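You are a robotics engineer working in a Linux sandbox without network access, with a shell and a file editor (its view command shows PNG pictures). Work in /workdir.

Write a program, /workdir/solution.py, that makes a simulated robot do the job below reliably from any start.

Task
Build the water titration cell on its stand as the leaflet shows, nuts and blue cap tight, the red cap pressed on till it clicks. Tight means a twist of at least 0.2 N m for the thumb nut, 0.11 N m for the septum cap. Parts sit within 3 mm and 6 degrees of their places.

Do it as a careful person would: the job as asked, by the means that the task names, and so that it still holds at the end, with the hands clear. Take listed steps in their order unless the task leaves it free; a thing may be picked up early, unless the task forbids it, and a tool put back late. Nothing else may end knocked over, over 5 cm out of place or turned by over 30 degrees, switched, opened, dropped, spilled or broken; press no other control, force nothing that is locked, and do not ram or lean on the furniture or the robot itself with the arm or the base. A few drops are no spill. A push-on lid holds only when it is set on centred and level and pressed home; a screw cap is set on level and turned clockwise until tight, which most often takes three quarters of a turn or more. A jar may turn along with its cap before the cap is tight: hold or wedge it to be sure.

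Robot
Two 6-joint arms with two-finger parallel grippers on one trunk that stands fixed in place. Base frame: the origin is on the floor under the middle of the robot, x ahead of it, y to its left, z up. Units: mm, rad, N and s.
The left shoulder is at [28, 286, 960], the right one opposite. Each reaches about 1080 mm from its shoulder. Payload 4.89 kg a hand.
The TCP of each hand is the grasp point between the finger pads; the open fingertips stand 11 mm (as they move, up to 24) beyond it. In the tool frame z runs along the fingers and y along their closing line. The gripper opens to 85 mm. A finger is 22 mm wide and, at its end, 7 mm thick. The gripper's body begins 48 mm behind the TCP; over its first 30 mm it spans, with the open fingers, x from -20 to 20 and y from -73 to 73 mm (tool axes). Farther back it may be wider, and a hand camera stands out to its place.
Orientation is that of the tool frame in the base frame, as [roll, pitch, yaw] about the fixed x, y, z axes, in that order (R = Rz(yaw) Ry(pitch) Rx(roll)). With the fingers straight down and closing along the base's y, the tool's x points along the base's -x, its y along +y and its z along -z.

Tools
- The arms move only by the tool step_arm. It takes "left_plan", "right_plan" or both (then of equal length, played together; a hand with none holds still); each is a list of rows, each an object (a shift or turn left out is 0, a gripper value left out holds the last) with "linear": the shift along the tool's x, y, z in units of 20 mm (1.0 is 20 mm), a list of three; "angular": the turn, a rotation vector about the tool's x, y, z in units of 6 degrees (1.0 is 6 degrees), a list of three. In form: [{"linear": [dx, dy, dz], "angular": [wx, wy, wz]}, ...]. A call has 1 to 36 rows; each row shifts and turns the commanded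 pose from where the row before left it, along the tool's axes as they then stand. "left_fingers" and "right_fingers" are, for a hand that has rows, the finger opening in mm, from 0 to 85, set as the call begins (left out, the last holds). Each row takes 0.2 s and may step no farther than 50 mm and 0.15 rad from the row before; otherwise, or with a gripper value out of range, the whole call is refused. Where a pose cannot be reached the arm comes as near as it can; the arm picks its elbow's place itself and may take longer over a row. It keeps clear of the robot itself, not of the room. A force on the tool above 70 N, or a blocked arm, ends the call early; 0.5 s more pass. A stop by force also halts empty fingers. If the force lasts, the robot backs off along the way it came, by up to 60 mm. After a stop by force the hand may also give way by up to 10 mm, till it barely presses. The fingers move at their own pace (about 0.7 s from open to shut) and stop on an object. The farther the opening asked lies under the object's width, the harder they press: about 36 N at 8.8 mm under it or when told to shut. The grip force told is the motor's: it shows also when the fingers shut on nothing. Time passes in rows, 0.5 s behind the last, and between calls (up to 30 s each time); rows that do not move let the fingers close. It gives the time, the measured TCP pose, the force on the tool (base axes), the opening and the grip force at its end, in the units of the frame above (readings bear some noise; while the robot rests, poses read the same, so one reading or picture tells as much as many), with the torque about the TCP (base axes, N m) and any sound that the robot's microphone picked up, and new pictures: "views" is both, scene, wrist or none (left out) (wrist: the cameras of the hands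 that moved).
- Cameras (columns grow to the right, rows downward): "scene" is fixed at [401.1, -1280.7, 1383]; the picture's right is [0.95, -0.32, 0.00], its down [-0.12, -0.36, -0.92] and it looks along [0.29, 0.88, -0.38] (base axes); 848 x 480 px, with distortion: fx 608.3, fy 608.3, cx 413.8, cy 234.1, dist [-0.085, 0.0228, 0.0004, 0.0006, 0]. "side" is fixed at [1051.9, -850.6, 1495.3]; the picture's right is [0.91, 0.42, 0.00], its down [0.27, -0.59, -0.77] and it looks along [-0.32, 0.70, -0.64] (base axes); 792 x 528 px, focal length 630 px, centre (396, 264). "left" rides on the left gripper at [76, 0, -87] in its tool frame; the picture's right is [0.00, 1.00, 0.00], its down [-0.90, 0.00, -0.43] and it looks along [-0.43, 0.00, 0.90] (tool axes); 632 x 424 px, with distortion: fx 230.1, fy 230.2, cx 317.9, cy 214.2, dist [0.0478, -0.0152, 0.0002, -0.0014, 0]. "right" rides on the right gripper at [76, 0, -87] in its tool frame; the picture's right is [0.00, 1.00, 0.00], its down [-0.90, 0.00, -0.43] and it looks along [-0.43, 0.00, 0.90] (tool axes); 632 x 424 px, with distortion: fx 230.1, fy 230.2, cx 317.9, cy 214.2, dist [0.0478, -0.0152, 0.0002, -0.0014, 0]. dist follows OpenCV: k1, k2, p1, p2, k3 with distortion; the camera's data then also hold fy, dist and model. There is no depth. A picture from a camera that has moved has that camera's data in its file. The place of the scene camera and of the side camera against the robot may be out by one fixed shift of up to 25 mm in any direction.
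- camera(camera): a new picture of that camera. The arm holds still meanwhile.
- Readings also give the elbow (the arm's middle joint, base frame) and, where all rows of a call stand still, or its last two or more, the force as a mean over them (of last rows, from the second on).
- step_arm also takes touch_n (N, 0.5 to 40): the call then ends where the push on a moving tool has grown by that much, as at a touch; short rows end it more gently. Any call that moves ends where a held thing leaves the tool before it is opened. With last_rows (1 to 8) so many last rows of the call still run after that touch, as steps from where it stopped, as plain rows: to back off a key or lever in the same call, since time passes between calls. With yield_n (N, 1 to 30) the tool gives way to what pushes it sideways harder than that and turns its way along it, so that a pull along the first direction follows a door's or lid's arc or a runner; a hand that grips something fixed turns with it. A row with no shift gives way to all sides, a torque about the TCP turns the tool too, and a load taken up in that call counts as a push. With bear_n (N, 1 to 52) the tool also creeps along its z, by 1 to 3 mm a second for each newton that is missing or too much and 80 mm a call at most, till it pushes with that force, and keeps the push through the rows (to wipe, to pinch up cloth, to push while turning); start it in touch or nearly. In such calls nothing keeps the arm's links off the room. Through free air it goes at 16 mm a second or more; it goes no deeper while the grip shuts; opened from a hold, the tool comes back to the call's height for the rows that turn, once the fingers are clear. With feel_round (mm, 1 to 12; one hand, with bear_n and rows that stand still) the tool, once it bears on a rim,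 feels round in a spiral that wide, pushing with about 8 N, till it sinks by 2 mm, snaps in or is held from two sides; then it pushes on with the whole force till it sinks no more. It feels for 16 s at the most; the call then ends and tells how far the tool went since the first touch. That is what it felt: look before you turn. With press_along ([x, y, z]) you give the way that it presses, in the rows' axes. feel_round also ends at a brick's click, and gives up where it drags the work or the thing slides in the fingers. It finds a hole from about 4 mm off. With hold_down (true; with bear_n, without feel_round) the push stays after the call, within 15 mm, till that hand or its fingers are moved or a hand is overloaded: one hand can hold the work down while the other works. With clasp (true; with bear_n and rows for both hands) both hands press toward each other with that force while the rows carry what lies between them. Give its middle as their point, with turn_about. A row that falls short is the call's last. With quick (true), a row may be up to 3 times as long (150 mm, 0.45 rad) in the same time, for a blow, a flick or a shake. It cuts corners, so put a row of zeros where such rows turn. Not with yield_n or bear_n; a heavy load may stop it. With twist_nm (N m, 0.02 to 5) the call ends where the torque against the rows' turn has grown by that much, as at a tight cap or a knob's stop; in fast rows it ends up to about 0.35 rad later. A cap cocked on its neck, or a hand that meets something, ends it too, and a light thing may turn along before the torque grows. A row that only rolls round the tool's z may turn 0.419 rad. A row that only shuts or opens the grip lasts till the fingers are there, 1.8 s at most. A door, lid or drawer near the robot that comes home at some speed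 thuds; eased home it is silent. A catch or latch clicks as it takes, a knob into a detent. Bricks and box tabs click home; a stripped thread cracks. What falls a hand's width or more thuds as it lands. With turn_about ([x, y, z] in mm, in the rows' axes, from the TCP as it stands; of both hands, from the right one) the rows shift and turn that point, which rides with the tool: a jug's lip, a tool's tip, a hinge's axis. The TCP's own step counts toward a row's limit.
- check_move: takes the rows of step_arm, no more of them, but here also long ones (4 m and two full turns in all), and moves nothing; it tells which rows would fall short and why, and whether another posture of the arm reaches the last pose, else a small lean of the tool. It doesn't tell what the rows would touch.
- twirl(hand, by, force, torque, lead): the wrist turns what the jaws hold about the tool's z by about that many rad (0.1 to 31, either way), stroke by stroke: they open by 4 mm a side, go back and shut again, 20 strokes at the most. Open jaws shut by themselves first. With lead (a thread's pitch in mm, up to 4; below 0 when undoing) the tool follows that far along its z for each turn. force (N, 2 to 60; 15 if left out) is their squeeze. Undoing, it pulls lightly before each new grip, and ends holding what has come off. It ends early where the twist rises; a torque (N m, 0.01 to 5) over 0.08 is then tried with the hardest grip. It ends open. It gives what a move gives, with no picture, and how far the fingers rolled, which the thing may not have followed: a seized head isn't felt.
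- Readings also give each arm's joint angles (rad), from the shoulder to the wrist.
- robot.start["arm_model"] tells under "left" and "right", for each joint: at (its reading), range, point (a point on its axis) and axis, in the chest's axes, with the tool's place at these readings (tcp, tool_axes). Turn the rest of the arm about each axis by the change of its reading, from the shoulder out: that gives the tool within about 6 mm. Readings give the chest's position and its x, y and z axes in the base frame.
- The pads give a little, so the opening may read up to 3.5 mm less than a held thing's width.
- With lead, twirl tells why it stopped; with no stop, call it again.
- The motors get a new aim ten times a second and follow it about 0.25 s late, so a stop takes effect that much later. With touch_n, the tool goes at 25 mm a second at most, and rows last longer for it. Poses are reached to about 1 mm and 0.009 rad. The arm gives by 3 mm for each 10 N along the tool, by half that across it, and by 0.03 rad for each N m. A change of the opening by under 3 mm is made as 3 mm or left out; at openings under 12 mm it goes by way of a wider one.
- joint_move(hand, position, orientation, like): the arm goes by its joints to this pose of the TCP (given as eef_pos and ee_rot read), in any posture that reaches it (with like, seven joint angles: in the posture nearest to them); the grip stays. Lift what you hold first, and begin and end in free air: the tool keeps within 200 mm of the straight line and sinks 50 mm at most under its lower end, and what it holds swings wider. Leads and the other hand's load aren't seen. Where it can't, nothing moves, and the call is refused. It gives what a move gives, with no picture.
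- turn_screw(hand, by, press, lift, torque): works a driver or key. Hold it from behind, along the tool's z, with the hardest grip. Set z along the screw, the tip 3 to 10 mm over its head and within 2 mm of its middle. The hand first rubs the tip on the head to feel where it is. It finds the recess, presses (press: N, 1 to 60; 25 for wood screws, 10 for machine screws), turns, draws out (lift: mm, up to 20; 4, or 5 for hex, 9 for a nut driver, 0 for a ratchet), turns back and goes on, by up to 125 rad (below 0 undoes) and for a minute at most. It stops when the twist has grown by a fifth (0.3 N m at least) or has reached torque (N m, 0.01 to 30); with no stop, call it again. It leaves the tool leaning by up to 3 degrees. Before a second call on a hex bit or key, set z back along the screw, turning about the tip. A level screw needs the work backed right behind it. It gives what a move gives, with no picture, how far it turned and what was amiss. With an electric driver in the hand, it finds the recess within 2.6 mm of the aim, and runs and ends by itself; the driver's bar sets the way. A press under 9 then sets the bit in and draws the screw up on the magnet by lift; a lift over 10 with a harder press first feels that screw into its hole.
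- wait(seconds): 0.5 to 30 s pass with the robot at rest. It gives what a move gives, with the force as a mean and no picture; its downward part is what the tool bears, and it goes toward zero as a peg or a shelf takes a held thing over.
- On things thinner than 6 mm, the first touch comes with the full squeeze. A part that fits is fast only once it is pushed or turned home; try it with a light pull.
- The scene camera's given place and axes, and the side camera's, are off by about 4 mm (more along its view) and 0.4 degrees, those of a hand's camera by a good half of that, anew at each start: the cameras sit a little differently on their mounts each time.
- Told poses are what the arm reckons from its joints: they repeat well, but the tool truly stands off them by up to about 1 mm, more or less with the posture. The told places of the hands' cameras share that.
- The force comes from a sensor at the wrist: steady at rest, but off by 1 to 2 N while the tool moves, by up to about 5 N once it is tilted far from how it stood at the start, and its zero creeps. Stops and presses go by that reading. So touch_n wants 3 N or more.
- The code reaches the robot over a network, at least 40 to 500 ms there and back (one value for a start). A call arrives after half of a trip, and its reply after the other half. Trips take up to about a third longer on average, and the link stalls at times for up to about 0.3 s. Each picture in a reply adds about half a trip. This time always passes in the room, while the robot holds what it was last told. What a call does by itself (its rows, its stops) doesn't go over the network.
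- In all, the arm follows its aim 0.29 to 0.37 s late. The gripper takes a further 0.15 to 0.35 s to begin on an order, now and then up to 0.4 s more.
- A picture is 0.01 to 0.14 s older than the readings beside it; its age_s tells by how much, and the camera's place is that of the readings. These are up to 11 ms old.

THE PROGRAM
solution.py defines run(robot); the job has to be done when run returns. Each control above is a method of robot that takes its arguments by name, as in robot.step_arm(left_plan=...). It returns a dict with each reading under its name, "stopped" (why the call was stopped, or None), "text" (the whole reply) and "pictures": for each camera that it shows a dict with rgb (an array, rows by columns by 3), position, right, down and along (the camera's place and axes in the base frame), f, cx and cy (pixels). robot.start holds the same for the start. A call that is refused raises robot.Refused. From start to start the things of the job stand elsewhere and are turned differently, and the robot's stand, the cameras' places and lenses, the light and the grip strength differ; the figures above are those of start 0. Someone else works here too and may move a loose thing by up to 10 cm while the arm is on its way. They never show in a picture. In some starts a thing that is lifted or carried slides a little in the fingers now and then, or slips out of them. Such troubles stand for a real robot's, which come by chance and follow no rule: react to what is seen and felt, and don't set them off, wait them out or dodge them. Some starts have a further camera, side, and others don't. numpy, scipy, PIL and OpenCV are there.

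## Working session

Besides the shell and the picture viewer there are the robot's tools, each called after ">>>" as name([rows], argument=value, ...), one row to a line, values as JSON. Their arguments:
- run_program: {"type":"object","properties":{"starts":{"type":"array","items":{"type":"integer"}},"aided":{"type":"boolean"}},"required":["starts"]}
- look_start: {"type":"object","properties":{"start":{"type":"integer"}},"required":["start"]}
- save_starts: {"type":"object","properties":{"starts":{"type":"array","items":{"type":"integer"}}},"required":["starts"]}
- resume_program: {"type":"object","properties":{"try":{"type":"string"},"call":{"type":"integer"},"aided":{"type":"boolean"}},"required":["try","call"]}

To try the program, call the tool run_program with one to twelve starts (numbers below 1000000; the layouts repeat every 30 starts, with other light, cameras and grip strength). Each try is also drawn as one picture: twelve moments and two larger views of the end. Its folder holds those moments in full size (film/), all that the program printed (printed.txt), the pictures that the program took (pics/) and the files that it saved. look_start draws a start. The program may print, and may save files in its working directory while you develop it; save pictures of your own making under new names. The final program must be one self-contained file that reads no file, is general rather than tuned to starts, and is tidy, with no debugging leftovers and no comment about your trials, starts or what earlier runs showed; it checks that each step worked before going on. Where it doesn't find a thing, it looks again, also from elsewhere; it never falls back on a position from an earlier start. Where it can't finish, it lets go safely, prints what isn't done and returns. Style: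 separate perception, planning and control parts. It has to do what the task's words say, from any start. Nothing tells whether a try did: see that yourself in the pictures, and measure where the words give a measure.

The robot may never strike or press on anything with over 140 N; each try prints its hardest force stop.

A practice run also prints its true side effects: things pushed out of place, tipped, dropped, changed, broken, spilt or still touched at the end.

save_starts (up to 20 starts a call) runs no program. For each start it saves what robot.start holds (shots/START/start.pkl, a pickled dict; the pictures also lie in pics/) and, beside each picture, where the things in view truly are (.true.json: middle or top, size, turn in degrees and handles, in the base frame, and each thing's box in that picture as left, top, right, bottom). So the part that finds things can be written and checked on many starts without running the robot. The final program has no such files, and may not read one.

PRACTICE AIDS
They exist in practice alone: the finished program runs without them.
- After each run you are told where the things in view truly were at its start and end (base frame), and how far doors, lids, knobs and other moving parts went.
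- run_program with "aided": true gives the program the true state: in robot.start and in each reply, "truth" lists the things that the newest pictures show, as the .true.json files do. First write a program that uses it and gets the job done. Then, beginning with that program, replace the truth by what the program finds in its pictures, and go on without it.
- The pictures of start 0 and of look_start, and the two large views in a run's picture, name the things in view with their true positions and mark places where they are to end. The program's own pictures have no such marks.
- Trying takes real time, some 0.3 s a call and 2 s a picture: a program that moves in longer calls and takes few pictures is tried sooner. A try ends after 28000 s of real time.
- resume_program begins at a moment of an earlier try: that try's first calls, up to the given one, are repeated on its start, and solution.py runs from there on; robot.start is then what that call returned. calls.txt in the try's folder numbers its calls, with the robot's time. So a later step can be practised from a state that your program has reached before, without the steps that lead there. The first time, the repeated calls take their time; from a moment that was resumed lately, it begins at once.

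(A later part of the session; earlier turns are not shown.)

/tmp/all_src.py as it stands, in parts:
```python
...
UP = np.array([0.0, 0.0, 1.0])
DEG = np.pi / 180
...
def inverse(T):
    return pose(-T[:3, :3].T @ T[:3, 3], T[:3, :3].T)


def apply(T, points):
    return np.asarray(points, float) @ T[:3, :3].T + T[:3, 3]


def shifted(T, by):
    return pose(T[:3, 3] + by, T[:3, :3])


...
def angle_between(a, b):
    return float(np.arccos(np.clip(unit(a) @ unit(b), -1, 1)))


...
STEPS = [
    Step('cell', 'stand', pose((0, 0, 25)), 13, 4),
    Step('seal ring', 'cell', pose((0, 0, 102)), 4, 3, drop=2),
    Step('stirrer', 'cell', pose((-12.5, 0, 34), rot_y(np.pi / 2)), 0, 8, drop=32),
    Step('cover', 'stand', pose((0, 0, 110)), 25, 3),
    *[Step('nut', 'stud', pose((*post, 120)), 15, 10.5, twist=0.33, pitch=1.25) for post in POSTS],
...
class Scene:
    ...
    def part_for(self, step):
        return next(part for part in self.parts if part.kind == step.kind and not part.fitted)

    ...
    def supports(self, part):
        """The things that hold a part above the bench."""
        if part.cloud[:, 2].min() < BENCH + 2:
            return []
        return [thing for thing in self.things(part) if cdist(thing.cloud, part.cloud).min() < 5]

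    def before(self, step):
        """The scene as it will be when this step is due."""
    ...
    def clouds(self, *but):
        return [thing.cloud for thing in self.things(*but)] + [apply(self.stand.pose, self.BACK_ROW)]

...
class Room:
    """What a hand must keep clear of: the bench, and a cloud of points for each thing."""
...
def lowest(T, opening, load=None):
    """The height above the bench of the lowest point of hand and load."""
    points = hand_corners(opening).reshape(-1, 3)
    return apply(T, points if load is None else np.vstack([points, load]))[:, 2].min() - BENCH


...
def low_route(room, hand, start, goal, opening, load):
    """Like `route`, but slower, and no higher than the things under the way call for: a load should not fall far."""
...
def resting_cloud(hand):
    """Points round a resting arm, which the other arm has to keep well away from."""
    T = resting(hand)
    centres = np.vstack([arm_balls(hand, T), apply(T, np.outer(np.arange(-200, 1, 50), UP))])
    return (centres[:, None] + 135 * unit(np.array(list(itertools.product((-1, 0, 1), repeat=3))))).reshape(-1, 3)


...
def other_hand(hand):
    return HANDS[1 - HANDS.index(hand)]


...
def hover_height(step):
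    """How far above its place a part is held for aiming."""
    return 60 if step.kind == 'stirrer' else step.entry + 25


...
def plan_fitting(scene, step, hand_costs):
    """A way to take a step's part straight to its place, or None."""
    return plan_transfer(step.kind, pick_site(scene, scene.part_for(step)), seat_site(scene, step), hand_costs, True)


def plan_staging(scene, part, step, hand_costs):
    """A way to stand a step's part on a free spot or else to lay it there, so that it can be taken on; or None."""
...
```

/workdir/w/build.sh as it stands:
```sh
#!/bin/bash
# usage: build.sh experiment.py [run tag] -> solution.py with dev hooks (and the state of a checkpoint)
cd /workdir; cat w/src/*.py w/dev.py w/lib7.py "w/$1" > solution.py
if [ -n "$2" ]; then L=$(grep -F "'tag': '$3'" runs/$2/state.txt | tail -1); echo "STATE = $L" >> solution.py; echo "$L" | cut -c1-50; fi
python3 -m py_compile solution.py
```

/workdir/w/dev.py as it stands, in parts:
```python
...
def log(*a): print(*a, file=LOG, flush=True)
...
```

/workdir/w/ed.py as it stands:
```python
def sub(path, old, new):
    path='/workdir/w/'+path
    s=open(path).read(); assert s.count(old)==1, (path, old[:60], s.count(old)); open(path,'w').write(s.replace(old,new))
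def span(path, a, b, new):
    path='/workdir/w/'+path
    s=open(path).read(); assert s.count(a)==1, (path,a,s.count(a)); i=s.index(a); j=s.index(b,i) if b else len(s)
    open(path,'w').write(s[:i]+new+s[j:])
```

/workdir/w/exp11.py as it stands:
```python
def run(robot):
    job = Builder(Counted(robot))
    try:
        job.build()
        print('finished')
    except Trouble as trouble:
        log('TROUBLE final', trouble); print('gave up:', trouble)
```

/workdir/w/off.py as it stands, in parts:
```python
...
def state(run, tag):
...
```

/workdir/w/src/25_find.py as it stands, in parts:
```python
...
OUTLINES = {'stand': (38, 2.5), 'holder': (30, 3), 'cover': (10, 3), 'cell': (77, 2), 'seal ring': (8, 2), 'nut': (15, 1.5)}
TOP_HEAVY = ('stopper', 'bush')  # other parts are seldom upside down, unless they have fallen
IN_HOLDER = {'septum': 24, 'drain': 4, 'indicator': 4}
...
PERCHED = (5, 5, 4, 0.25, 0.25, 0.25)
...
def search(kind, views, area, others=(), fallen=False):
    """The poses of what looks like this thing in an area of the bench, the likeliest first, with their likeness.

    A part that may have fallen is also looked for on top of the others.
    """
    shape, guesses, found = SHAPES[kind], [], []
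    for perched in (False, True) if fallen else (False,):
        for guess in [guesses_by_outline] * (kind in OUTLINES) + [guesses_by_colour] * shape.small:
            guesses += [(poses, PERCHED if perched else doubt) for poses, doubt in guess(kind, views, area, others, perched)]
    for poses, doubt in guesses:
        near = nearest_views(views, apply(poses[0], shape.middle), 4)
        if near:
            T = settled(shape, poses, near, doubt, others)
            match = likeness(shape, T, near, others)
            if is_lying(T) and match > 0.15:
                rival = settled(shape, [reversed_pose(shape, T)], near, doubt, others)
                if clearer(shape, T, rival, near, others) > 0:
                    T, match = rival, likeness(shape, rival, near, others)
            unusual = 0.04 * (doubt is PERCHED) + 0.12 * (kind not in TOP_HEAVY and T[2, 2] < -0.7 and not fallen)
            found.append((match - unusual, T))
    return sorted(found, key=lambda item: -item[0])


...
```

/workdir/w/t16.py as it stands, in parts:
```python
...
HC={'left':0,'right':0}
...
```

```bash
cd /workdir/w && cat t16.py | head -40; cat > t39.py <<'E'
from t16 import *
# low routes for all steps of some surveyed starts
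for run in sys.argv[1:]:
    sc=state(run,'survey'); line=run+': '
    for st in STEPS:
        later=sc.before(st); p=later.part_for(st); tr=plan_fitting(later,st,HC); seat=True
        if not tr: tr=plan_staging(later,p,st,HC); seat=False
        if not tr: line+='noplan '; continue
        A=shifted(tr.source@tr.hold,UP*(45 if later.supports(p) else 15)); B=shifted(tr.target@tr.hold,UP*(hover_height(st) if seat else 25))
        load=apply(inverse(tr.hold),p.shape.cloud); room=Room(later.clouds(p)+[resting_cloud(other_hand(tr.hand))])
        t=time.time(); w=low_route(room,tr.hand,A,B,round(tr.width),load)
        if w is None: line+=f'{st.kind}:NONE '; continue
        h=[lowest(T,20,load) for T in w]; d=[np.linalg.norm(P[:3,3]-Q[:3,3]) for P,Q in zip(w,w[1:])]
        line+=f'{st.kind[:4]}:{len(w)}r h{np.median(h):.0f}/{max(h):.0f} d{max(d):.0f} '
    print(line,f'{time.time()-t:.1f}s',flush=True)
E
python3 t39.py 020_start{0,6,13,22,27} | cut -c1-400
```

```text
from off import *
def scene_of(s):
    sc=Scene(); S=ROUGH[s].copy(); 
    if s!=25: S=pose((round((S[0,3]-20)/50)*50+20,round((S[1,3]-20)/50)*50+20,740),rot_z(-np.pi/2))
    else: S=pose((594,-495,740),rot_z(-135*DEG))
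    sc.stand.pose=S; sc.leaflet.pose=S@pose((0,225,0),rot_x(64*DEG)); TP=true_poses(s)
    for t in [sc.holder]+sc.parts:
        for i,(k,T,tl) in enumerate(TP):
            if k==t.kind: t.pose=T; del TP[i]; break
    if sc.holder.pose is None:
        T=sc['indicator'].pose; sc.holder.pose=T@pose((-23,-24,-4))
    return sc
def tilts(tr): return '/'.join(f'{np.arcsin(-(T@tr.hold)[2,0])/DEG:.0f}' for T in (tr.source,tr.target))
HC={'left':0,'right':0}
def stage(sc,st,p,tag=''):
    tr=plan_staging(sc,p,st,HC)
    if not tr and is_lying(p.pose):
        r=plan_dragging(sc,p)
        if r: p.pose=shifted(p.pose,r[2]*0.45); return f' {tag}ROLL {st.kind} {r[0]}'
    if not tr: return f' {tag}{st.kind[:4].upper()}:NONE'+('' if p.pose[2,2]>.9 else '*')
    out=f' {tag}[{st.kind[:4]} {p.pose[2,2]:.0f}>{tr.target[2,2]:.0f} {tr.hand[0]}{tilts(tr)} w{tr.width:.0f} ({tr.cost:.0f})]'
    p.pose=shifted(on_bench(p.shape,tr.target[:3,:3]),apply(tr.target,p.shape.middle)*(1,1,0)); return out
if __name__=='__main__':
  for s in ([int(a) for a in sys.argv[1:]] or range(30)):
    sc=scene_of(s); line=f'{s}:'; t0=time.time()
    for st in STEPS:
        if any(p.pose is None for p in sc.parts): break
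        fut=sc.before(st); tr=plan_fitting(fut,st,HC)
        if not tr: line+=stage(sc,st,sc.parts[fut.parts.index(fut.part_for(st))],'early')
    for i,st in enumerate(STEPS):
        p=sc.part_for(st)
        if p.pose is None: line+=' ?'
        else:
          for n in range(4):
            tr=plan_fitting(sc,st,HC)
            if tr:
                T=tr.target@tr.hold; a=np.arcsin(-T[2,0])/DEG
                if abs(a)>20 or tr.cost>7: line+=f" {st.kind[:4]}:{tr.hand[0]}{a:.0f}"+(f'({tr.cost:.0f})' if tr.cost>7 else '')
                break
            o=stage(sc,st,p); line+=o
020_start0: cell:15r h84/124 d26 seal:26r h122/172 d28 stir:15r h122/148 d27 cove:29r h152/172 d25 nut:24r h172/172 d27 nut:18r h154/172 d21 sept:22r h130/172 d27 blue:21r h172/172 d23 stop:29r h64/172 d25 bush:20r h150/172 d26 drai:27r h120/172 d26 indi:20r h102/172 d27 gene:25r h148/208 d26 noplan red :23r h204/244 d26  3.6s
020_start6: cell:20r h122/172 d24 seal:32r h50/172 d28 stir:14r h129/148 d25 cove:41r h68/172 d21 nut:19r h160/172 d24 nut:26r h108/172 d23 sept:29r h112/172 d24 blue:17r h116/172 d26 stop:33r h40/64 d15 bush:24r h172/172 d21 drai:29r h116/172 d27 indi:20r h110/172 d26 gene:20r h158/208 d26 dryi:27r h68/196 d24 red :23r h116/244 d26  2.1s
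020_start13: cell:20r h133/172 d28 seal:36r h98/172 d24 stir:15r h124/148 d25 cove:19r h172/172 d27 nut:25r h64/172 d27 nut:19r h160/172 d26 sept:23r h124/172 d27 blue:21r h96/172 d25 stop:25r h72/172 d26 bush:20r h160/184 d26 drai:23r h116/172 d27 indi:21r h100/172 d27 gene:19r h159/208 d27 dryi:51r h160/208 d23 red :26r h150/244 d26  2.3s
020_start22: cell:20r h130/172 d27 seal:33r h92/172 d24 stir:47r h122/148 d20 cove:25r h140/172 d27 nut:25r h52/172 d27 nut:15r h148/172 d21 noplan blue:25r h148/172 d21 stop:21r h108/172 d22 bush:25r h40/52 d18 drai:23r h136/172 d27 indi:18r h122/172 d26 gene:17r h172/184 d26 dryi:34r h40/208 d24 red :17r h184/244 d23  1.6s
020_start27: cell:19r h132/172 d27 seal:33r h128/172 d24 stir:27r h122/148 d22 cove:45r h80/172 d22 nut:22r h166/172 d24 nut:21r h88/172 d22 sept:25r h159/172 d25 blue:21r h108/172 d26 stop:29r h64/172 d24 bush:46r h144/184 d23 drai:26r h136/172 d27 indi:18r h122/172 d27 gene:27r h76/208 d28 dryi:38r h115/184 d25 red :19r h196/244 d25  2.2s
```

```bash
cd /workdir/w && cat > /tmp/e.py <<'E'
import sys; sys.path.insert(0,'/workdir/w')
from ed import *
sub('src/25_find.py', "TOP_HEAVY = ('stopper', 'bush')  # other parts are seldom upside down, unless they have fallen",
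 "USUAL_TILT = {'stopper': 180, 'bush': 180, 'drying tube': 90, 'stirrer': 90}  # at most, for a part that has not fallen")
sub('src/25_find.py', """            unusual = 0.04 * (doubt is PERCHED) + 0.12 * (kind not in TOP_HEAVY and T[2, 2] < -0.7 and not fallen)
            found.append((match - unusual, T))""", """            unusual = not fallen and angle_between(T[:3, 2], UP) / DEG > USUAL_TILT.get(kind, 0) + 30
            found.append((match - 0.12 * unusual - 0.04 * (doubt is PERCHED), T))""")
E
python3 /tmp/e.py; ./build.sh exp11.py; cat > sum.sh <<'E'
#!/bin/bash
# one-line summary per start of a run
for d in /workdir/runs/$1_start*; do echo "== ${d##*start}: $(tail -1 $d/printed.txt | cut -c1-100) | $(grep -c '^== checkpoint done' $d/log.txt) done | $(grep -E '^TROUBLE|^STAGE|no low' $d/log.txt | sed -E 's/^(STAGE [a-z ]+) [-0-9[].*/\1/; s/^TROUBLE /!/; s/the //g; s/; commanded.*//' | cut -c1-70 | tr '\n' ';' | cut -c1-${2:-600})"; done
E
chmod +x sum.sh
```

```text
(no output)
```

>>> run_program(starts=[0,6,7,9,13,18,19,20,22,23,27,28], aided=true)

```text
start 0: the program ran to its end; ended at 2620 s after 1231 calls; force stops 0; side effects: none; picture: runs/022_start0/film.png
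truly, at the start (base frame, mm): titration cell middle [769.0, 54.0, 780.0], turned 117.0 degrees; cell stirrer middle [814.0, -247.0, 745.0], turned -116.0 degrees; seal ring middle [1048.0, 291.0, 744.0], turned 91.0 degrees; cell cover middle [736.0, 237.0, 752.0], turned 3.0 degrees; septum middle [865.0, -424.0, 771.0], turned -105.0 degrees; electrode bush middle [687.0, -181.0, 752.0], turned -177.0 degrees; bored stopper middle [793.0, -457.0, 751.0], turned 2.0 degrees; indicator electrode middle [917.0, -414.0, 794.0], turned -105.0 degrees; drain tube middle [904.0, -459.0, 788.0], turned -105.0 degrees; generator electrode middle [702.0, -257.0, 783.0], turned 89.0 degrees; drying tube middle [997.0, -81.0, 775.0], turned -42.0 degrees; thumb nut middle [876.0, -236.0, 747.0], turned 155.0 degrees; thumb nut middle [773.0, -177.0, 747.0], turned 141.0 degrees; septum cap middle [989.0, -218.0, 750.0], turned -38.0 degrees; drying tube cap middle [712.0, -110.0, 746.0], turned 175.0 degrees; electrode holder middle [899.0, -386.0, 755.0], turned -105.0 degrees
truly, at the end (base frame, mm): titration cell middle [871.0, -80.0, 806.0], turned 102.0 degrees; cell stirrer middle [882.0, -81.0, 775.0], turned -97.0 degrees; seal ring middle [870.0, -80.0, 846.0], turned 71.0 degrees; cell cover middle [870.0, -79.0, 862.0], turned -90.0 degrees; septum middle [850.0, -59.0, 875.0], turned -75.0 degrees; electrode bush middle [891.0, -100.0, 872.0], turned 151.0 degrees; bored stopper middle [850.0, -99.0, 873.0], turned 90.0 degrees; indicator electrode middle [891.0, -99.0, 867.0], turned -75.0 degrees; drain tube middle [850.0, -99.0, 858.0], turned -3.0 degrees; generator electrode middle [891.0, -59.0, 857.0], turned 88.0 degrees; drying tube middle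 [1339.0, 250.0, 746.0], turned 0.0 degrees; thumb nut middle [900.0, -8.0, 868.0], turned -134.0 degrees; thumb nut middle [900.0, -152.0, 868.0], turned 175.0 degrees; septum cap middle [850.0, -59.0, 876.0], turned 15.0 degrees; drying tube cap middle [712.0, -110.0, 746.0], turned 175.0 degrees; solvent bottle middle [1220.0, 420.0, 850.0], turned -78.0 degrees
gave up: the drying tube cannot be found

start 6: the program ran to its end; ended at 2338 s after 1072 calls; force stops 0; side effects: none; picture: runs/022_start6/film.png
truly, at the start (base frame, mm): titration cell middle [905.0, 217.0, 780.0], turned -88.0 degrees; cell stirrer middle [884.0, 121.0, 745.0], turned 85.0 degrees; seal ring middle [974.0, 444.0, 744.0], turned 173.0 degrees; cell cover middle [654.0, 335.0, 752.0], turned 130.0 degrees; septum middle [707.0, -249.0, 771.0], turned -103.0 degrees; electrode bush middle [844.0, -47.0, 752.0], turned -150.0 degrees; bored stopper middle [582.0, -225.0, 751.0], turned -131.0 degrees; indicator electrode middle [759.0, -237.0, 794.0], turned -103.0 degrees; drain tube middle [747.0, -282.0, 788.0], turned -103.0 degrees; generator electrode middle [578.0, -74.0, 783.0], turned 51.0 degrees; drying tube middle [919.0, -173.0, 775.0], turned 134.0 degrees; thumb nut middle [583.0, -5.0, 747.0], turned 166.0 degrees; thumb nut middle [654.0, 119.0, 747.0], turned -133.0 degrees; septum cap middle [564.0, 188.0, 750.0], turned -25.0 degrees; drying tube cap middle [574.0, -166.0, 746.0], turned -56.0 degrees; electrode holder middle [741.0, -209.0, 755.0], turned -103.0 degrees
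truly, at the end (base frame, mm): titration cell middle [770.0, 70.0, 806.0], turned -88.0 degrees; cell stirrer middle [768.0, 67.0, 775.0], turned 88.0 degrees; seal ring middle [771.0, 69.0, 846.0], turned 154.0 degrees; cell cover middle [770.0, 70.0, 862.0], turned -90.0 degrees; septum middle [749.0, 91.0, 875.0], turned -73.0 degrees; electrode bush middle [791.0, 50.0, 872.0], turned 162.0 degrees; bored stopper middle [750.0, 50.0, 873.0], turned 12.0 degrees; indicator electrode middle [759.0, -237.0, 794.0], turned -103.0 degrees; drain tube middle [728.0, -286.0, 775.0], turned -85.0 degrees; generator electrode middle [578.0, -74.0, 783.0], turned 51.0 degrees; drying tube middle [919.0, -173.0, 775.0], turned 134.0 degrees; thumb nut middle [800.0, -2.0, 868.0], turned -128.0 degrees; thumb nut middle [800.0, 142.0, 868.0], turned -94.0 degrees; septum cap middle [750.0, 91.0, 876.0], turned -1.0 degrees; drying tube cap middle [574.0, -166.0, 746.0], turned -56.0 degrees; solvent bottle middle [1120.0, 570.0, 850.0], turned -78.0 degrees
gave up: the drain cannot be found

start 7: the program ran to its end; ended at 2101 s after 784 calls; force stops 0; side effects: none; picture: runs/022_start7/film.png
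truly, at the start (base frame, mm): titration cell middle [864.0, 142.0, 780.0], turned 16.0 degrees; cell stirrer middle [645.0, -53.0, 745.0], turned 55.0 degrees; seal ring middle [778.0, 323.0, 744.0], turned -45.0 degrees; cell cover middle [648.0, 90.0, 752.0], turned 92.0 degrees; septum middle [830.0, -354.0, 771.0], turned -112.0 degrees; electrode bush middle [805.0, 53.0, 751.0], turned 171.0 degrees; bored stopper middle [736.0, -421.0, 751.0], turned 17.0 degrees; indicator electrode middle [884.0, -351.0, 794.0], turned -112.0 degrees; drain tube middle [865.0, -393.0, 788.0], turned -112.0 degrees; generator electrode middle [935.0, -15.0, 783.0], turned -101.0 degrees; drying tube middle [848.0, -459.0, 775.0], turned -59.0 degrees; thumb nut middle [794.0, -529.0, 747.0], turned 169.0 degrees; thumb nut middle [634.0, -171.0, 747.0], turned -105.0 degrees; septum cap middle [943.0, -78.0, 750.0], turned -153.0 degrees; drying tube cap middle [794.0, -478.0, 746.0], turned -152.0 degrees; electrode holder middle [870.0, -320.0, 755.0], turned -112.0 degrees
truly, at the end (base frame, mm): titration cell middle [820.0, -80.0, 806.0], turned -31.0 degrees; cell stirrer middle [813.0, -73.0, 775.0], turned 120.0 degrees; seal ring middle [820.0, -80.0, 846.0], turned -45.0 degrees; cell cover middle [820.0, -79.0, 862.0], turned -90.0 degrees; septum middle [799.0, -59.0, 875.0], turned -82.0 degrees; electrode bush middle [841.0, -99.0, 872.0], turned -150.0 degrees; bored stopper middle [800.0, -100.0, 873.0], turned 108.0 degrees; indicator electrode middle [841.0, -100.0, 867.0], turned -81.0 degrees; drain tube middle [799.0, -100.0, 858.0], turned -40.0 degrees; generator electrode middle [840.0, -59.0, 857.0], turned -41.0 degrees; drying tube middle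 [840.0, -60.0, 917.0], turned -20.0 degrees; thumb nut middle [850.0, -8.0, 868.0], turned -102.0 degrees; thumb nut middle [850.0, -152.0, 868.0], turned -76.0 degrees; septum cap middle [799.0, -59.0, 876.0], turned 46.0 degrees; drying tube cap middle [840.0, -60.0, 951.0], turned -124.0 degrees
finished

start 9: the program ran to its end; ended at 2297 s after 1023 calls; force stops 0; side effects: none; picture: runs/022_start9/film.png
truly, at the start (base frame, mm): titration cell middle [839.0, 168.0, 780.0], turned 51.0 degrees; cell stirrer middle [564.0, -107.0, 745.0], turned 110.0 degrees; seal ring middle [883.0, 403.0, 744.0], turned -168.0 degrees; cell cover middle [656.0, 356.0, 752.0], turned 112.0 degrees; septum middle [742.0, -336.0, 771.0], turned -90.0 degrees; electrode bush middle [753.0, 121.0, 752.0], turned 176.0 degrees; bored stopper middle [562.0, -291.0, 751.0], turned -135.0 degrees; indicator electrode middle [789.0, -313.0, 794.0], turned -90.0 degrees; drain tube middle [788.0, -359.0, 788.0], turned -90.0 degrees; generator electrode middle [644.0, -32.0, 783.0], turned -139.0 degrees; drying tube middle [629.0, -85.0, 775.0], turned -129.0 degrees; thumb nut middle [909.0, -79.0, 747.0], turned -27.0 degrees; thumb nut middle [656.0, -262.0, 747.0], turned -41.0 degrees; septum cap middle [564.0, -174.0, 750.0], turned -120.0 degrees; drying tube cap middle [657.0, -438.0, 746.0], turned -84.0 degrees; electrode holder middle [765.0, -290.0, 755.0], turned -90.0 degrees
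truly, at the end (base frame, mm): titration cell middle [770.0, -30.0, 806.0], turned 33.0 degrees; cell stirrer middle [768.0, -31.0, 775.0], turned 90.0 degrees; seal ring middle [770.0, -31.0, 846.0], turned 161.0 degrees; cell cover middle [770.0, -31.0, 862.0], turned -90.0 degrees; septum middle [749.0, -10.0, 875.0], turned -75.0 degrees; electrode bush middle [791.0, -51.0, 872.0], turned 150.0 degrees; bored stopper middle [749.0, -51.0, 873.0], turned -61.0 degrees; indicator electrode middle [791.0, -50.0, 867.0], turned -75.0 degrees; drain tube middle [749.0, -51.0, 858.0], turned -17.0 degrees; generator electrode middle [790.0, -10.0, 857.0], turned -124.0 degrees; drying tube middle [790.0, -11.0, 917.0], turned -129.0 degrees; thumb nut middle [800.0, 42.0, 868.0], turned -6.0 degrees; thumb nut middle [800.0, -102.0, 868.0], turned 7.0 degrees; septum cap middle [749.0, -10.0, 876.0], turned -75.0 degrees; drying tube cap middle [790.0, -11.0, 951.0], turned -54.0 degrees
finished

start 13: the program ran to its end; ended at 1756 s after 837 calls; force stops 0; side effects: none; picture: runs/022_start13/film.png
truly, at the start (base frame, mm): titration cell middle [874.0, 294.0, 780.0], turned 152.0 degrees; cell stirrer middle [690.0, 44.0, 745.0], turned -59.0 degrees; seal ring middle [855.0, 499.0, 744.0], turned -90.0 degrees; cell cover middle [688.0, 264.0, 752.0], turned -67.0 degrees; septum middle [725.0, -247.0, 771.0], turned -96.0 degrees; electrode bush middle [625.0, 126.0, 752.0], turned 7.0 degrees; bored stopper middle [932.0, -301.0, 751.0], turned -13.0 degrees; indicator electrode middle [775.0, -230.0, 794.0], turned -96.0 degrees; drain tube middle [769.0, -276.0, 788.0], turned -96.0 degrees; generator electrode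 middle [940.0, -95.0, 783.0], turned -45.0 degrees; drying tube middle [867.0, -80.0, 751.0], turned 179.0 degrees; thumb nut middle [680.0, 121.0, 747.0], turned -30.0 degrees; thumb nut middle [1042.0, -194.0, 747.0], turned 65.0 degrees; septum cap middle [623.0, -100.0, 750.0], turned -71.0 degrees; drying tube cap middle [852.0, -237.0, 746.0], turned -25.0 degrees; electrode holder middle [753.0, -204.0, 755.0], turned -96.0 degrees
truly, at the end (base frame, mm): titration cell middle [820.0, 70.0, 806.0], turned 137.0 degrees; cell stirrer middle [813.0, 79.0, 775.0], turned -114.0 degrees; seal ring middle [821.0, 69.0, 846.0], turned -120.0 degrees; cell cover middle [821.0, 71.0, 862.0], turned -90.0 degrees; septum middle [800.0, 91.0, 875.0], turned -67.0 degrees; electrode bush middle [841.0, 50.0, 872.0], turned 6.0 degrees; bored stopper middle [800.0, 51.0, 873.0], turned 61.0 degrees; indicator electrode middle [841.0, 50.0, 867.0], turned -67.0 degrees; drain tube middle [800.0, 51.0, 858.0], turned -37.0 degrees; generator electrode middle [841.0, 91.0, 857.0], turned 0.0 degrees; drying tube middle [841.0, 91.0, 917.0], turned -71.0 degrees; thumb nut middle [850.0, -2.0, 868.0], turned -20.0 degrees; thumb nut middle [850.0, 142.0, 868.0], turned 123.0 degrees; septum cap middle [800.0, 91.0, 876.0], turned -16.0 degrees; drying tube cap middle [841.0, 91.0, 951.0], turned 5.0 degrees
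finished

start 18: the program ran to its end; ended at 1991 s after 902 calls; force stops 0; side effects: none; picture: runs/022_start18/film.png
truly, at the start (base frame, mm): titration cell middle [654.0, 54.0, 780.0], turned 1.0 degrees; cell stirrer middle [653.0, -130.0, 745.0], turned -125.0 degrees; seal ring middle [908.0, 317.0, 744.0], turned -7.0 degrees; cell cover middle [676.0, 239.0, 752.0], turned -93.0 degrees; septum middle [824.0, -305.0, 771.0], turned -91.0 degrees; electrode bush middle [929.0, -402.0, 752.0], turned -121.0 degrees; bored stopper middle [752.0, -436.0, 751.0], turned -94.0 degrees; indicator electrode middle [872.0, -283.0, 794.0], turned -91.0 degrees; drain tube middle [870.0, -329.0, 788.0], turned -91.0 degrees; generator electrode middle [704.0, -61.0, 783.0], turned -3.0 degrees; drying tube middle [756.0, -161.0, 751.0], turned -176.0 degrees; thumb nut middle [755.0, -338.0, 747.0], turned 179.0 degrees; thumb nut middle [605.0, -176.0, 747.0], turned 127.0 degrees; septum cap middle [629.0, -237.0, 750.0], turned 2.0 degrees; drying tube cap middle [969.0, -325.0, 746.0], turned -166.0 degrees; electrode holder middle [849.0, -259.0, 755.0], turned -91.0 degrees
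truly, at the end (base frame, mm): titration cell middle [819.0, -30.0, 806.0], turned -18.0 degrees; cell stirrer middle [821.0, -26.0, 775.0], turned 69.0 degrees; seal ring middle [819.0, -31.0, 846.0], turned -41.0 degrees; cell cover middle [819.0, -30.0, 862.0], turned -90.0 degrees; septum middle [799.0, -9.0, 875.0], turned -76.0 degrees; electrode bush middle [841.0, -50.0, 872.0], turned -90.0 degrees; bored stopper middle [799.0, -50.0, 873.0], turned 0.0 degrees; indicator electrode middle [872.0, -283.0, 794.0], turned -91.0 degrees; drain tube middle [859.0, -329.0, 775.0], turned -88.0 degrees; generator electrode middle [704.0, -61.0, 783.0], turned -3.0 degrees; drying tube middle [640.0, -510.0, 775.0], turned -116.0 degrees; thumb nut middle [850.0, 42.0, 868.0], turned -123.0 degrees; thumb nut middle [850.0, -102.0, 868.0], turned 163.0 degrees; septum cap middle [799.0, -9.0, 876.0], turned 63.0 degrees; drying tube cap middle [969.0, -325.0, 746.0], turned -166.0 degrees; solvent bottle middle [1170.0, 470.0, 850.0], turned -78.0 degrees
gave up: the drain cannot be found

start 19: the program ran to its end; ended at 1961 s after 918 calls; force stops 0; side effects: none; picture: runs/022_start19/film.png
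truly, at the start (base frame, mm): titration cell middle [686.0, 226.0, 780.0], turned 116.0 degrees; cell stirrer middle [868.0, -76.0, 745.0], turned 64.0 degrees; seal ring middle [957.0, 321.0, 744.0], turned -159.0 degrees; cell cover middle [651.0, 396.0, 752.0], turned -171.0 degrees; septum middle [678.0, -277.0, 771.0], turned -85.0 degrees; electrode bush middle [636.0, -372.0, 752.0], turned -71.0 degrees; bored stopper middle [914.0, -105.0, 751.0], turned 58.0 degrees; indicator electrode middle [724.0, -251.0, 794.0], turned -85.0 degrees; drain tube middle [726.0, -297.0, 788.0], turned -85.0 degrees; generator electrode middle [627.0, 50.0, 783.0], turned 38.0 degrees; drying tube middle [702.0, -101.0, 751.0], turned -85.0 degrees; thumb nut middle [600.0, -75.0, 747.0], turned -11.0 degrees; thumb nut middle [666.0, -16.0, 747.0], turned 82.0 degrees; septum cap middle [550.0, -125.0, 750.0], turned 123.0 degrees; drying tube cap middle [613.0, -244.0, 746.0], turned 85.0 degrees; electrode holder middle [698.0, -230.0, 755.0], turned -85.0 degrees
truly, at the end (base frame, mm): titration cell middle [770.0, 20.0, 806.0], turned 103.0 degrees; cell stirrer middle [757.0, 20.0, 775.0], turned -91.0 degrees; seal ring middle [770.0, 20.0, 846.0], turned -174.0 degrees; cell cover middle [770.0, 20.0, 862.0], turned -90.0 degrees; septum middle [750.0, 40.0, 875.0], turned -55.0 degrees; electrode bush middle [791.0, 0.0, 872.0], turned -40.0 degrees; bored stopper middle [750.0, -1.0, 873.0], turned 120.0 degrees; indicator electrode middle [791.0, -1.0, 867.0], turned -63.0 degrees; drain tube middle [750.0, -1.0, 858.0], turned -24.0 degrees; generator electrode middle [791.0, 40.0, 857.0], turned 55.0 degrees; drying tube middle [790.0, 40.0, 917.0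], turned -145.0 degrees; thumb nut middle [800.0, -52.0, 868.0], turned 27.0 degrees; thumb nut middle [800.0, 92.0, 868.0], turned 130.0 degrees; septum cap middle [750.0, 40.0, 876.0], turned -177.0 degrees; drying tube cap middle [790.0, 40.0, 951.0], turned 115.0 degrees
finished

start 20: the program ran to its end; ended at 2001 s after 921 calls; force stops 0; side effects: none; picture: runs/022_start20/film.png
truly, at the start (base frame, mm): titration cell middle [831.0, 270.0, 780.0], turned -80.0 degrees; cell stirrer middle [603.0, 33.0, 745.0], turned -171.0 degrees; seal ring middle [838.0, 492.0, 744.0], turned 172.0 degrees; cell cover middle [583.0, 286.0, 752.0], turned 72.0 degrees; septum middle [795.0, -233.0, 771.0], turned -82.0 degrees; electrode bush middle [540.0, -127.0, 752.0], turned 58.0 degrees; bored stopper middle [910.0, 62.0, 751.0], turned -7.0 degrees; indicator electrode middle [840.0, -203.0, 794.0], turned -82.0 degrees; drain tube middle [845.0, -249.0, 788.0], turned -82.0 degrees; generator electrode middle [916.0, 173.0, 783.0], turned 57.0 degrees; drying tube middle [623.0, -8.0, 751.0], turned 15.0 degrees; thumb nut middle [676.0, 8.0, 747.0], turned -154.0 degrees; thumb nut middle [917.0, -114.0, 747.0], turned -145.0 degrees; septum cap middle [673.0, -150.0, 750.0], turned 59.0 degrees; drying tube cap middle [658.0, -338.0, 746.0], turned 61.0 degrees; electrode holder middle [813.0, -184.0, 755.0], turned -82.0 degrees
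truly, at the end (base frame, mm): titration cell middle [771.0, 70.0, 806.0], turned -95.0 degrees; cell stirrer middle [758.0, 71.0, 775.0], turned -86.0 degrees; seal ring middle [771.0, 69.0, 846.0], turned 139.0 degrees; cell cover middle [771.0, 70.0, 862.0], turned -90.0 degrees; septum middle [750.0, 90.0, 875.0], turned -52.0 degrees; electrode bush middle [792.0, 49.0, 872.0], turned 89.0 degrees; bored stopper middle [750.0, 49.0, 873.0], turned -9.0 degrees; indicator electrode middle [791.0, 50.0, 867.0], turned -51.0 degrees; drain tube middle [750.0, 49.0, 858.0], turned -22.0 degrees; generator electrode middle [791.0, 91.0, 857.0], turned 14.0 degrees; drying tube middle [791.0, 91.0, 917.0], turned 86.0 degrees; thumb nut middle [800.0, -2.0, 868.0], turned -101.0 degrees; thumb nut middle [800.0, 142.0, 868.0], turned -95.0 degrees; septum cap middle [750.0, 91.0, 876.0], turned 119.0 degrees; drying tube cap middle [791.0, 91.0, 951.0], turned 95.0 degrees
finished

start 22: the program ran to its end; ended at 1407 s after 508 calls; force stops 0; side effects: none; picture: runs/022_start22/film.png
truly, at the start (base frame, mm): titration cell middle [867.0, 201.0, 780.0], turned -137.0 degrees; cell stirrer middle [904.0, 96.0, 745.0], turned 72.0 degrees; seal ring middle [971.0, 365.0, 744.0], turned 77.0 degrees; cell cover middle [660.0, 361.0, 752.0], turned -41.0 degrees; septum middle [766.0, -291.0, 771.0], turned -90.0 degrees; electrode bush middle [773.0, -129.0, 752.0], turned -117.0 degrees; bored stopper middle [712.0, -160.0, 751.0], turned -36.0 degrees; indicator electrode middle [814.0, -268.0, 794.0], turned -90.0 degrees; drain tube middle [813.0, -314.0, 788.0], turned -90.0 degrees; generator electrode middle [640.0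, 44.0, 783.0], turned -146.0 degrees; drying tube middle [854.0, -401.0, 775.0], turned 42.0 degrees; thumb nut middle [789.0, -103.0, 747.0], turned -39.0 degrees; thumb nut middle [973.0, -278.0, 747.0], turned 164.0 degrees; septum cap middle [641.0, -25.0, 750.0], turned -87.0 degrees; drying tube cap middle [920.0, -56.0, 746.0], turned 164.0 degrees; electrode holder middle [790.0, -245.0, 755.0], turned -90.0 degrees
truly, at the end (base frame, mm): titration cell middle [771.0, 20.0, 806.0], turned -153.0 degrees; cell stirrer middle [766.0, 28.0, 775.0], turned -89.0 degrees; seal ring middle [770.0, 20.0, 846.0], turned 63.0 degrees; cell cover middle [770.0, 20.0, 862.0], turned -90.0 degrees; septum middle [766.0, -291.0, 771.0], turned -90.0 degrees; electrode bush middle [773.0, -129.0, 752.0], turned -117.0 degrees; bored stopper middle [712.0, -160.0, 751.0], turned -36.0 degrees; indicator electrode middle [814.0, -268.0, 794.0], turned -90.0 degrees; drain tube middle [813.0, -314.0, 788.0], turned -90.0 degrees; generator electrode middle [640.0, 44.0, 783.0], turned -146.0 degrees; drying tube middle [854.0, -401.0, 775.0], turned 42.0 degrees; thumb nut middle [800.0, -52.0, 868.0], turned -65.0 degrees; thumb nut middle [800.0, 92.0, 868.0], turned -141.0 degrees; septum cap middle [641.0, -25.0, 750.0], turned -87.0 degrees; drying tube cap middle [921.0, -55.0, 746.0], turned 164.0 degrees; leaflet middle [1098.0, 63.0, 873.0], turned -90.0 degrees
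gave up: the septum is turned another way than it seemed

start 23: the program ran to its end; ended at 2264 s after 992 calls; force stops 0; side effects: none; picture: runs/022_start23/film.png
truly, at the start (base frame, mm): titration cell middle [948.0, 220.0, 780.0], turned 36.0 degrees; cell stirrer middle [723.0, -213.0, 745.0], turned -28.0 degrees; seal ring middle [820.0, 380.0, 744.0], turned 105.0 degrees; cell cover middle [733.0, 82.0, 752.0], turned 61.0 degrees; septum middle [828.0, -347.0, 771.0], turned -87.0 degrees; electrode bush middle [991.0, -403.0, 752.0], turned 161.0 degrees; bored stopper middle [671.0, -258.0, 751.0], turned -111.0 degrees; indicator electrode middle [875.0, -322.0, 794.0], turned -87.0 degrees; drain tube middle [876.0, -368.0, 788.0], turned -87.0 degrees; generator electrode middle [703.0, -63.0, 783.0], turned 149.0 degrees; drying tube middle [664.0, -212.0, 775.0], turned 89.0 degrees; thumb nut middle [737.0, -137.0, 747.0], turned -111.0 degrees; thumb nut middle [759.0, -409.0, 747.0], turned 116.0 degrees; septum cap middle [972.0, -312.0, 750.0], turned -33.0 degrees; drying tube cap middle [1019.0, -116.0, 746.0], turned 34.0 degrees; electrode holder middle [850.0, -300.0, 755.0], turned -87.0 degrees
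truly, at the end (base frame, mm): titration cell middle [870.0, -30.0, 806.0], turned 52.0 degrees; cell stirrer middle [882.0, -41.0, 775.0], turned 67.0 degrees; seal ring middle [871.0, -31.0, 846.0], turned 108.0 degrees; cell cover middle [870.0, -30.0, 862.0], turned -90.0 degrees; septum middle [849.0, -10.0, 875.0], turned -52.0 degrees; electrode bush middle [891.0, -51.0, 872.0], turned 177.0 degrees; bored stopper middle [850.0, -51.0, 873.0], turned 25.0 degrees; indicator electrode middle [891.0, -50.0, 867.0], turned -72.0 degrees; drain tube middle [850.0, -51.0, 858.0], turned -28.0 degrees; generator electrode middle [891.0, -10.0, 857.0], turned -166.0 degrees; drying tube middle [891.0, -10.0, 917.0], turned 105.0 degrees; thumb nut middle [900.0, -102.0, 868.0], turned -53.0 degrees; thumb nut middle [900.0, 42.0, 868.0], turned 179.0 degrees; septum cap middle [850.0, -10.0, 876.0], turned 56.0 degrees; drying tube cap middle [891.0, -10.0, 951.0], turned 3.0 degrees
finished

start 27: the program ran to its end; ended at 1861 s after 878 calls; force stops 0; side effects: none; picture: runs/022_start27/film.png
truly, at the start (base frame, mm): titration cell middle [932.0, 95.0, 780.0], turned -40.0 degrees; cell stirrer middle [664.0, 70.0, 745.0], turned 175.0 degrees; seal ring middle [888.0, 393.0, 744.0], turned 19.0 degrees; cell cover middle [698.0, 290.0, 752.0], turned 116.0 degrees; septum middle [817.0, -355.0, 771.0], turned -87.0 degrees; electrode bush middle [838.0, -170.0, 750.0], turned -8.0 degrees; bored stopper middle [760.0, -388.0, 751.0], turned -9.0 degrees; indicator electrode middle [864.0, -329.0, 794.0], turned -87.0 degrees; drain tube middle [865.0, -376.0, 788.0], turned -87.0 degrees; generator electrode middle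 [974.0, -317.0, 783.0], turned 30.0 degrees; drying tube middle [723.0, -34.0, 751.0], turned 38.0 degrees; thumb nut middle [676.0, -59.0, 747.0], turned 168.0 degrees; thumb nut middle [721.0, -222.0, 747.0], turned 154.0 degrees; septum cap middle [664.0, -258.0, 750.0], turned 50.0 degrees; drying tube cap middle [684.0, -105.0, 746.0], turned -8.0 degrees; electrode holder middle [839.0, -308.0, 755.0], turned -87.0 degrees
truly, at the end (base frame, mm): titration cell middle [820.0, -30.0, 806.0], turned -40.0 degrees; cell stirrer middle [814.0, -24.0, 775.0], turned 87.0 degrees; seal ring middle [819.0, -30.0, 846.0], turned -11.0 degrees; cell cover middle [820.0, -29.0, 862.0], turned -90.0 degrees; septum middle [800.0, -9.0, 875.0], turned -72.0 degrees; electrode bush middle [841.0, -50.0, 872.0], turned 61.0 degrees; bored stopper middle [800.0, -50.0, 873.0], turned 83.0 degrees; indicator electrode middle [841.0, -49.0, 867.0], turned -72.0 degrees; drain tube middle [800.0, -50.0, 858.0], turned -27.0 degrees; generator electrode middle [841.0, -9.0, 857.0], turned 0.0 degrees; drying tube middle [841.0, -9.0, 917.0], turned 41.0 degrees; thumb nut middle [850.0, 42.0, 868.0], turned -131.0 degrees; thumb nut middle [850.0, -102.0, 868.0], turned -153.0 degrees; septum cap middle [800.0, -9.0, 876.0], turned 103.0 degrees; drying tube cap middle [841.0, -9.0, 951.0], turned 7.0 degrees
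finished

start 28: the program ran to its end; ended at 1868 s after 804 calls; force stops 0; side effects: none; picture: runs/022_start28/film.png
truly, at the start (base frame, mm): titration cell middle [845.0, 137.0, 780.0], turned 124.0 degrees; cell stirrer middle [600.0, 226.0, 745.0], turned -154.0 degrees; seal ring middle [777.0, 362.0, 744.0], turned -179.0 degrees; cell cover middle [584.0, 373.0, 752.0], turned 61.0 degrees; septum middle [794.0, -302.0, 771.0], turned -92.0 degrees; electrode bush middle [618.0, -104.0, 752.0], turned 22.0 degrees; bored stopper middle [645.0, -339.0, 751.0], turned 97.0 degrees; indicator electrode middle [843.0, -280.0, 794.0], turned -92.0 degrees; drain tube middle [839.0, -327.0, 788.0], turned -92.0 degrees; generator electrode middle [598.0, -290.0, 783.0], turned -57.0 degrees; drying tube middle [819.0, -7.0, 775.0], turned 122.0 degrees; thumb nut middle [564.0, 34.0, 747.0], turned -165.0 degrees; thumb nut middle [664.0, -152.0, 747.0], turned 109.0 degrees; septum cap middle [561.0, -159.0, 750.0], turned -175.0 degrees; drying tube cap middle [496.0, -78.0, 746.0], turned 132.0 degrees; electrode holder middle [819.0, -256.0, 755.0], turned -92.0 degrees
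truly, at the end (base frame, mm): titration cell middle [720.0, 21.0, 806.0], turned 108.0 degrees; cell stirrer middle [715.0, 26.0, 775.0], turned 101.0 degrees; seal ring middle [720.0, 19.0, 846.0], turned 155.0 degrees; cell cover middle [720.0, 20.0, 862.0], turned -90.0 degrees; septum middle [699.0, 40.0, 875.0], turned -62.0 degrees; electrode bush middle [741.0, -1.0, 872.0], turned 180.0 degrees; bored stopper middle [700.0, -1.0, 873.0], turned 173.0 degrees; indicator electrode middle [741.0, -1.0, 867.0], turned -77.0 degrees; drain tube middle [700.0, -1.0, 858.0], turned -33.0 degrees; generator electrode middle [741.0, 40.0, 857.0], turned -11.0 degrees; drying tube middle [741.0, 40.0, 917.0], turned -14.0 degrees; thumb nut middle [750.0, 92.0, 868.0], turned -110.0 degrees; thumb nut middle [750.0, -52.0, 868.0], turned 148.0 degrees; septum cap middle [700.0, 40.0, 876.0], turned -125.0 degrees; drying tube cap middle [741.0, 40.0, 951.0], turned 133.0 degrees
finished
```

```bash
cd /workdir/w; ./sum.sh 022 520; for s in 0 6 18; do echo == $s; grep -B4 -m1 "did not get through\|not in the jaws" ../runs/022_start$s/log.txt | cut -c1-170; done
```

```text
== 0: gave up: the drying tube cannot be found | 13 done | STAGE drying tube right;!right arm did not get through: stopped in row 14 (right hand): held t;!drying tube cannot be found;!drying tube cannot be found;!drying tube cannot be found;!drying tube cannot be found;!drying tube cannot be found;!drying tube cannot be found;!drying tube cannot be found;!final drying tube cannot be found;
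== 13: finished | 15 done | STAGE drying tube right;!seal ring is not where it was;
== 18: gave up: the drain cannot be found | 10 done | STAGE drying tube right;!drain is not where it was;!drain does not go in;!drain is not where it was;!drain cannot be found;!drain cannot be found;!drain cannot be found;!drain cannot be found;!final drain cannot be found;
== 19: finished | 15 done | STAGE stirrer right;STAGE drying tube right;
== 20: finished | 15 done | STAGE stirrer right;STAGE drying tube right;
== 22: gave up: the septum is turned another way than it seemed | 6 done | STAGE bush right;!bush is turned another way than it seemed;!there is no way to grip septum;STAGE drag septum right;!septum is not where it was;STAGE drag septum right;!septum is turned another way than it seemed;!septum is turned another way than it seemed;STAGE drag septum right;STAGE drag septum right;!septum is turned another way than it seemed;STAGE drag septum left;!septum is turned another way than it seemed;STAGE drag septum right;!septum is turned another way than it seemed;!final septum is turned another 
== 23: finished | 15 done | !drain is not where it was;!red cap is not where it was;
== 27: finished | 15 done | STAGE bush right;STAGE drying tube left;
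== 28: finished | 15 done | STAGE bush right;STAGE bush right;
== 6: gave up: the drain cannot be found | 10 done | STAGE stopper right;!left arm did not get through: stopped in row 14 (left hand): held thi;!left arm did not get through: stopped in row 5 (left hand): held thin;STAGE stopper right;!drain does not go in;!drain is not where it was;!drain cannot be found;!drain cannot be found;!drain cannot be found;!drain cannot be found;!drain cannot be found;!final drain cannot be found;
== 7: finished | 15 done | STAGE bush right;STAGE bush right;!right arm did not get through: stopped in row 6 (right hand): held th;
== 9: finished | 15 done | STAGE bush left;   no low route;STAGE bush right;
== 0
   #29 95s r [996.1 -90.4 799.2] off [ 0.4  0.2 -0.1] F [-3.9 -1.   1.9] T [-0.07 -0.37 -0.43] w 31.6 0.2 {'touch_n': 3}  
   #30 97s r [996.1 -90.4 799.2] off [ 0.4  0.2 -0.1] F [-3.6 -1.1  1.8] T [-0.03 -0.39 -0.42] w 21.5 35.8 {'fingers': 0.0}  
   #31 99s r [996.3 -90.3 814.1] off [ 0.6  0.3 -0.2] F [-4.2 -0.7  1.3] T [-0.07 -0.41 -0.48] w 21.5 36.1   
   #32 103s r [938.5 104.2 912.6] off [ 193.8 -288.3   88.4] F [-3.4 -0.7  1.1] T [ 0.  -0.4 -0.3] w 0.0 29.1  stopped in row 14 (right hand): the held thing left the too
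TROUBLE the right arm did not get through: stopped in row 14 (right hand): the held thing left the tool; the commanded pose is now the measured one
== 6
   #71 189s l [960.2 495.5 767.6] off [-0.6 -0.1 -0.1] F [-0.3  0.2  0.6] T [-0.03 -0.04  0.04] w 17.8 0.0 {'touch_n': 3}  
   #72 191s l [960.3 495.5 767.9] off [-0.5 -0.1  0.2] F [-0.5  0.3  0.8] T [-0.06 -0.05  0.04] w 8.5 32.8 {'fingers': 0.0}  
   #73 192s l [960.2 495.5 782.1] off [-0.6 -0.1 -0.6] F [-0.2  0.2 -0.2] T [-0.02 -0.03 -0.01] w 8.5 32.6   
   #74 199s l [929.5 355.7 808.3] off [159.6 234.4 -92.6] F [0.1 0.5 0.1] T [-0.07  0.01  0.  ] w 0.0 26.6  stopped in row 14 (left hand): the held thing left the tool 
TROUBLE the left arm did not get through: stopped in row 14 (left hand): the held thing left the tool; the commanded pose is now the measured one
== 18
```

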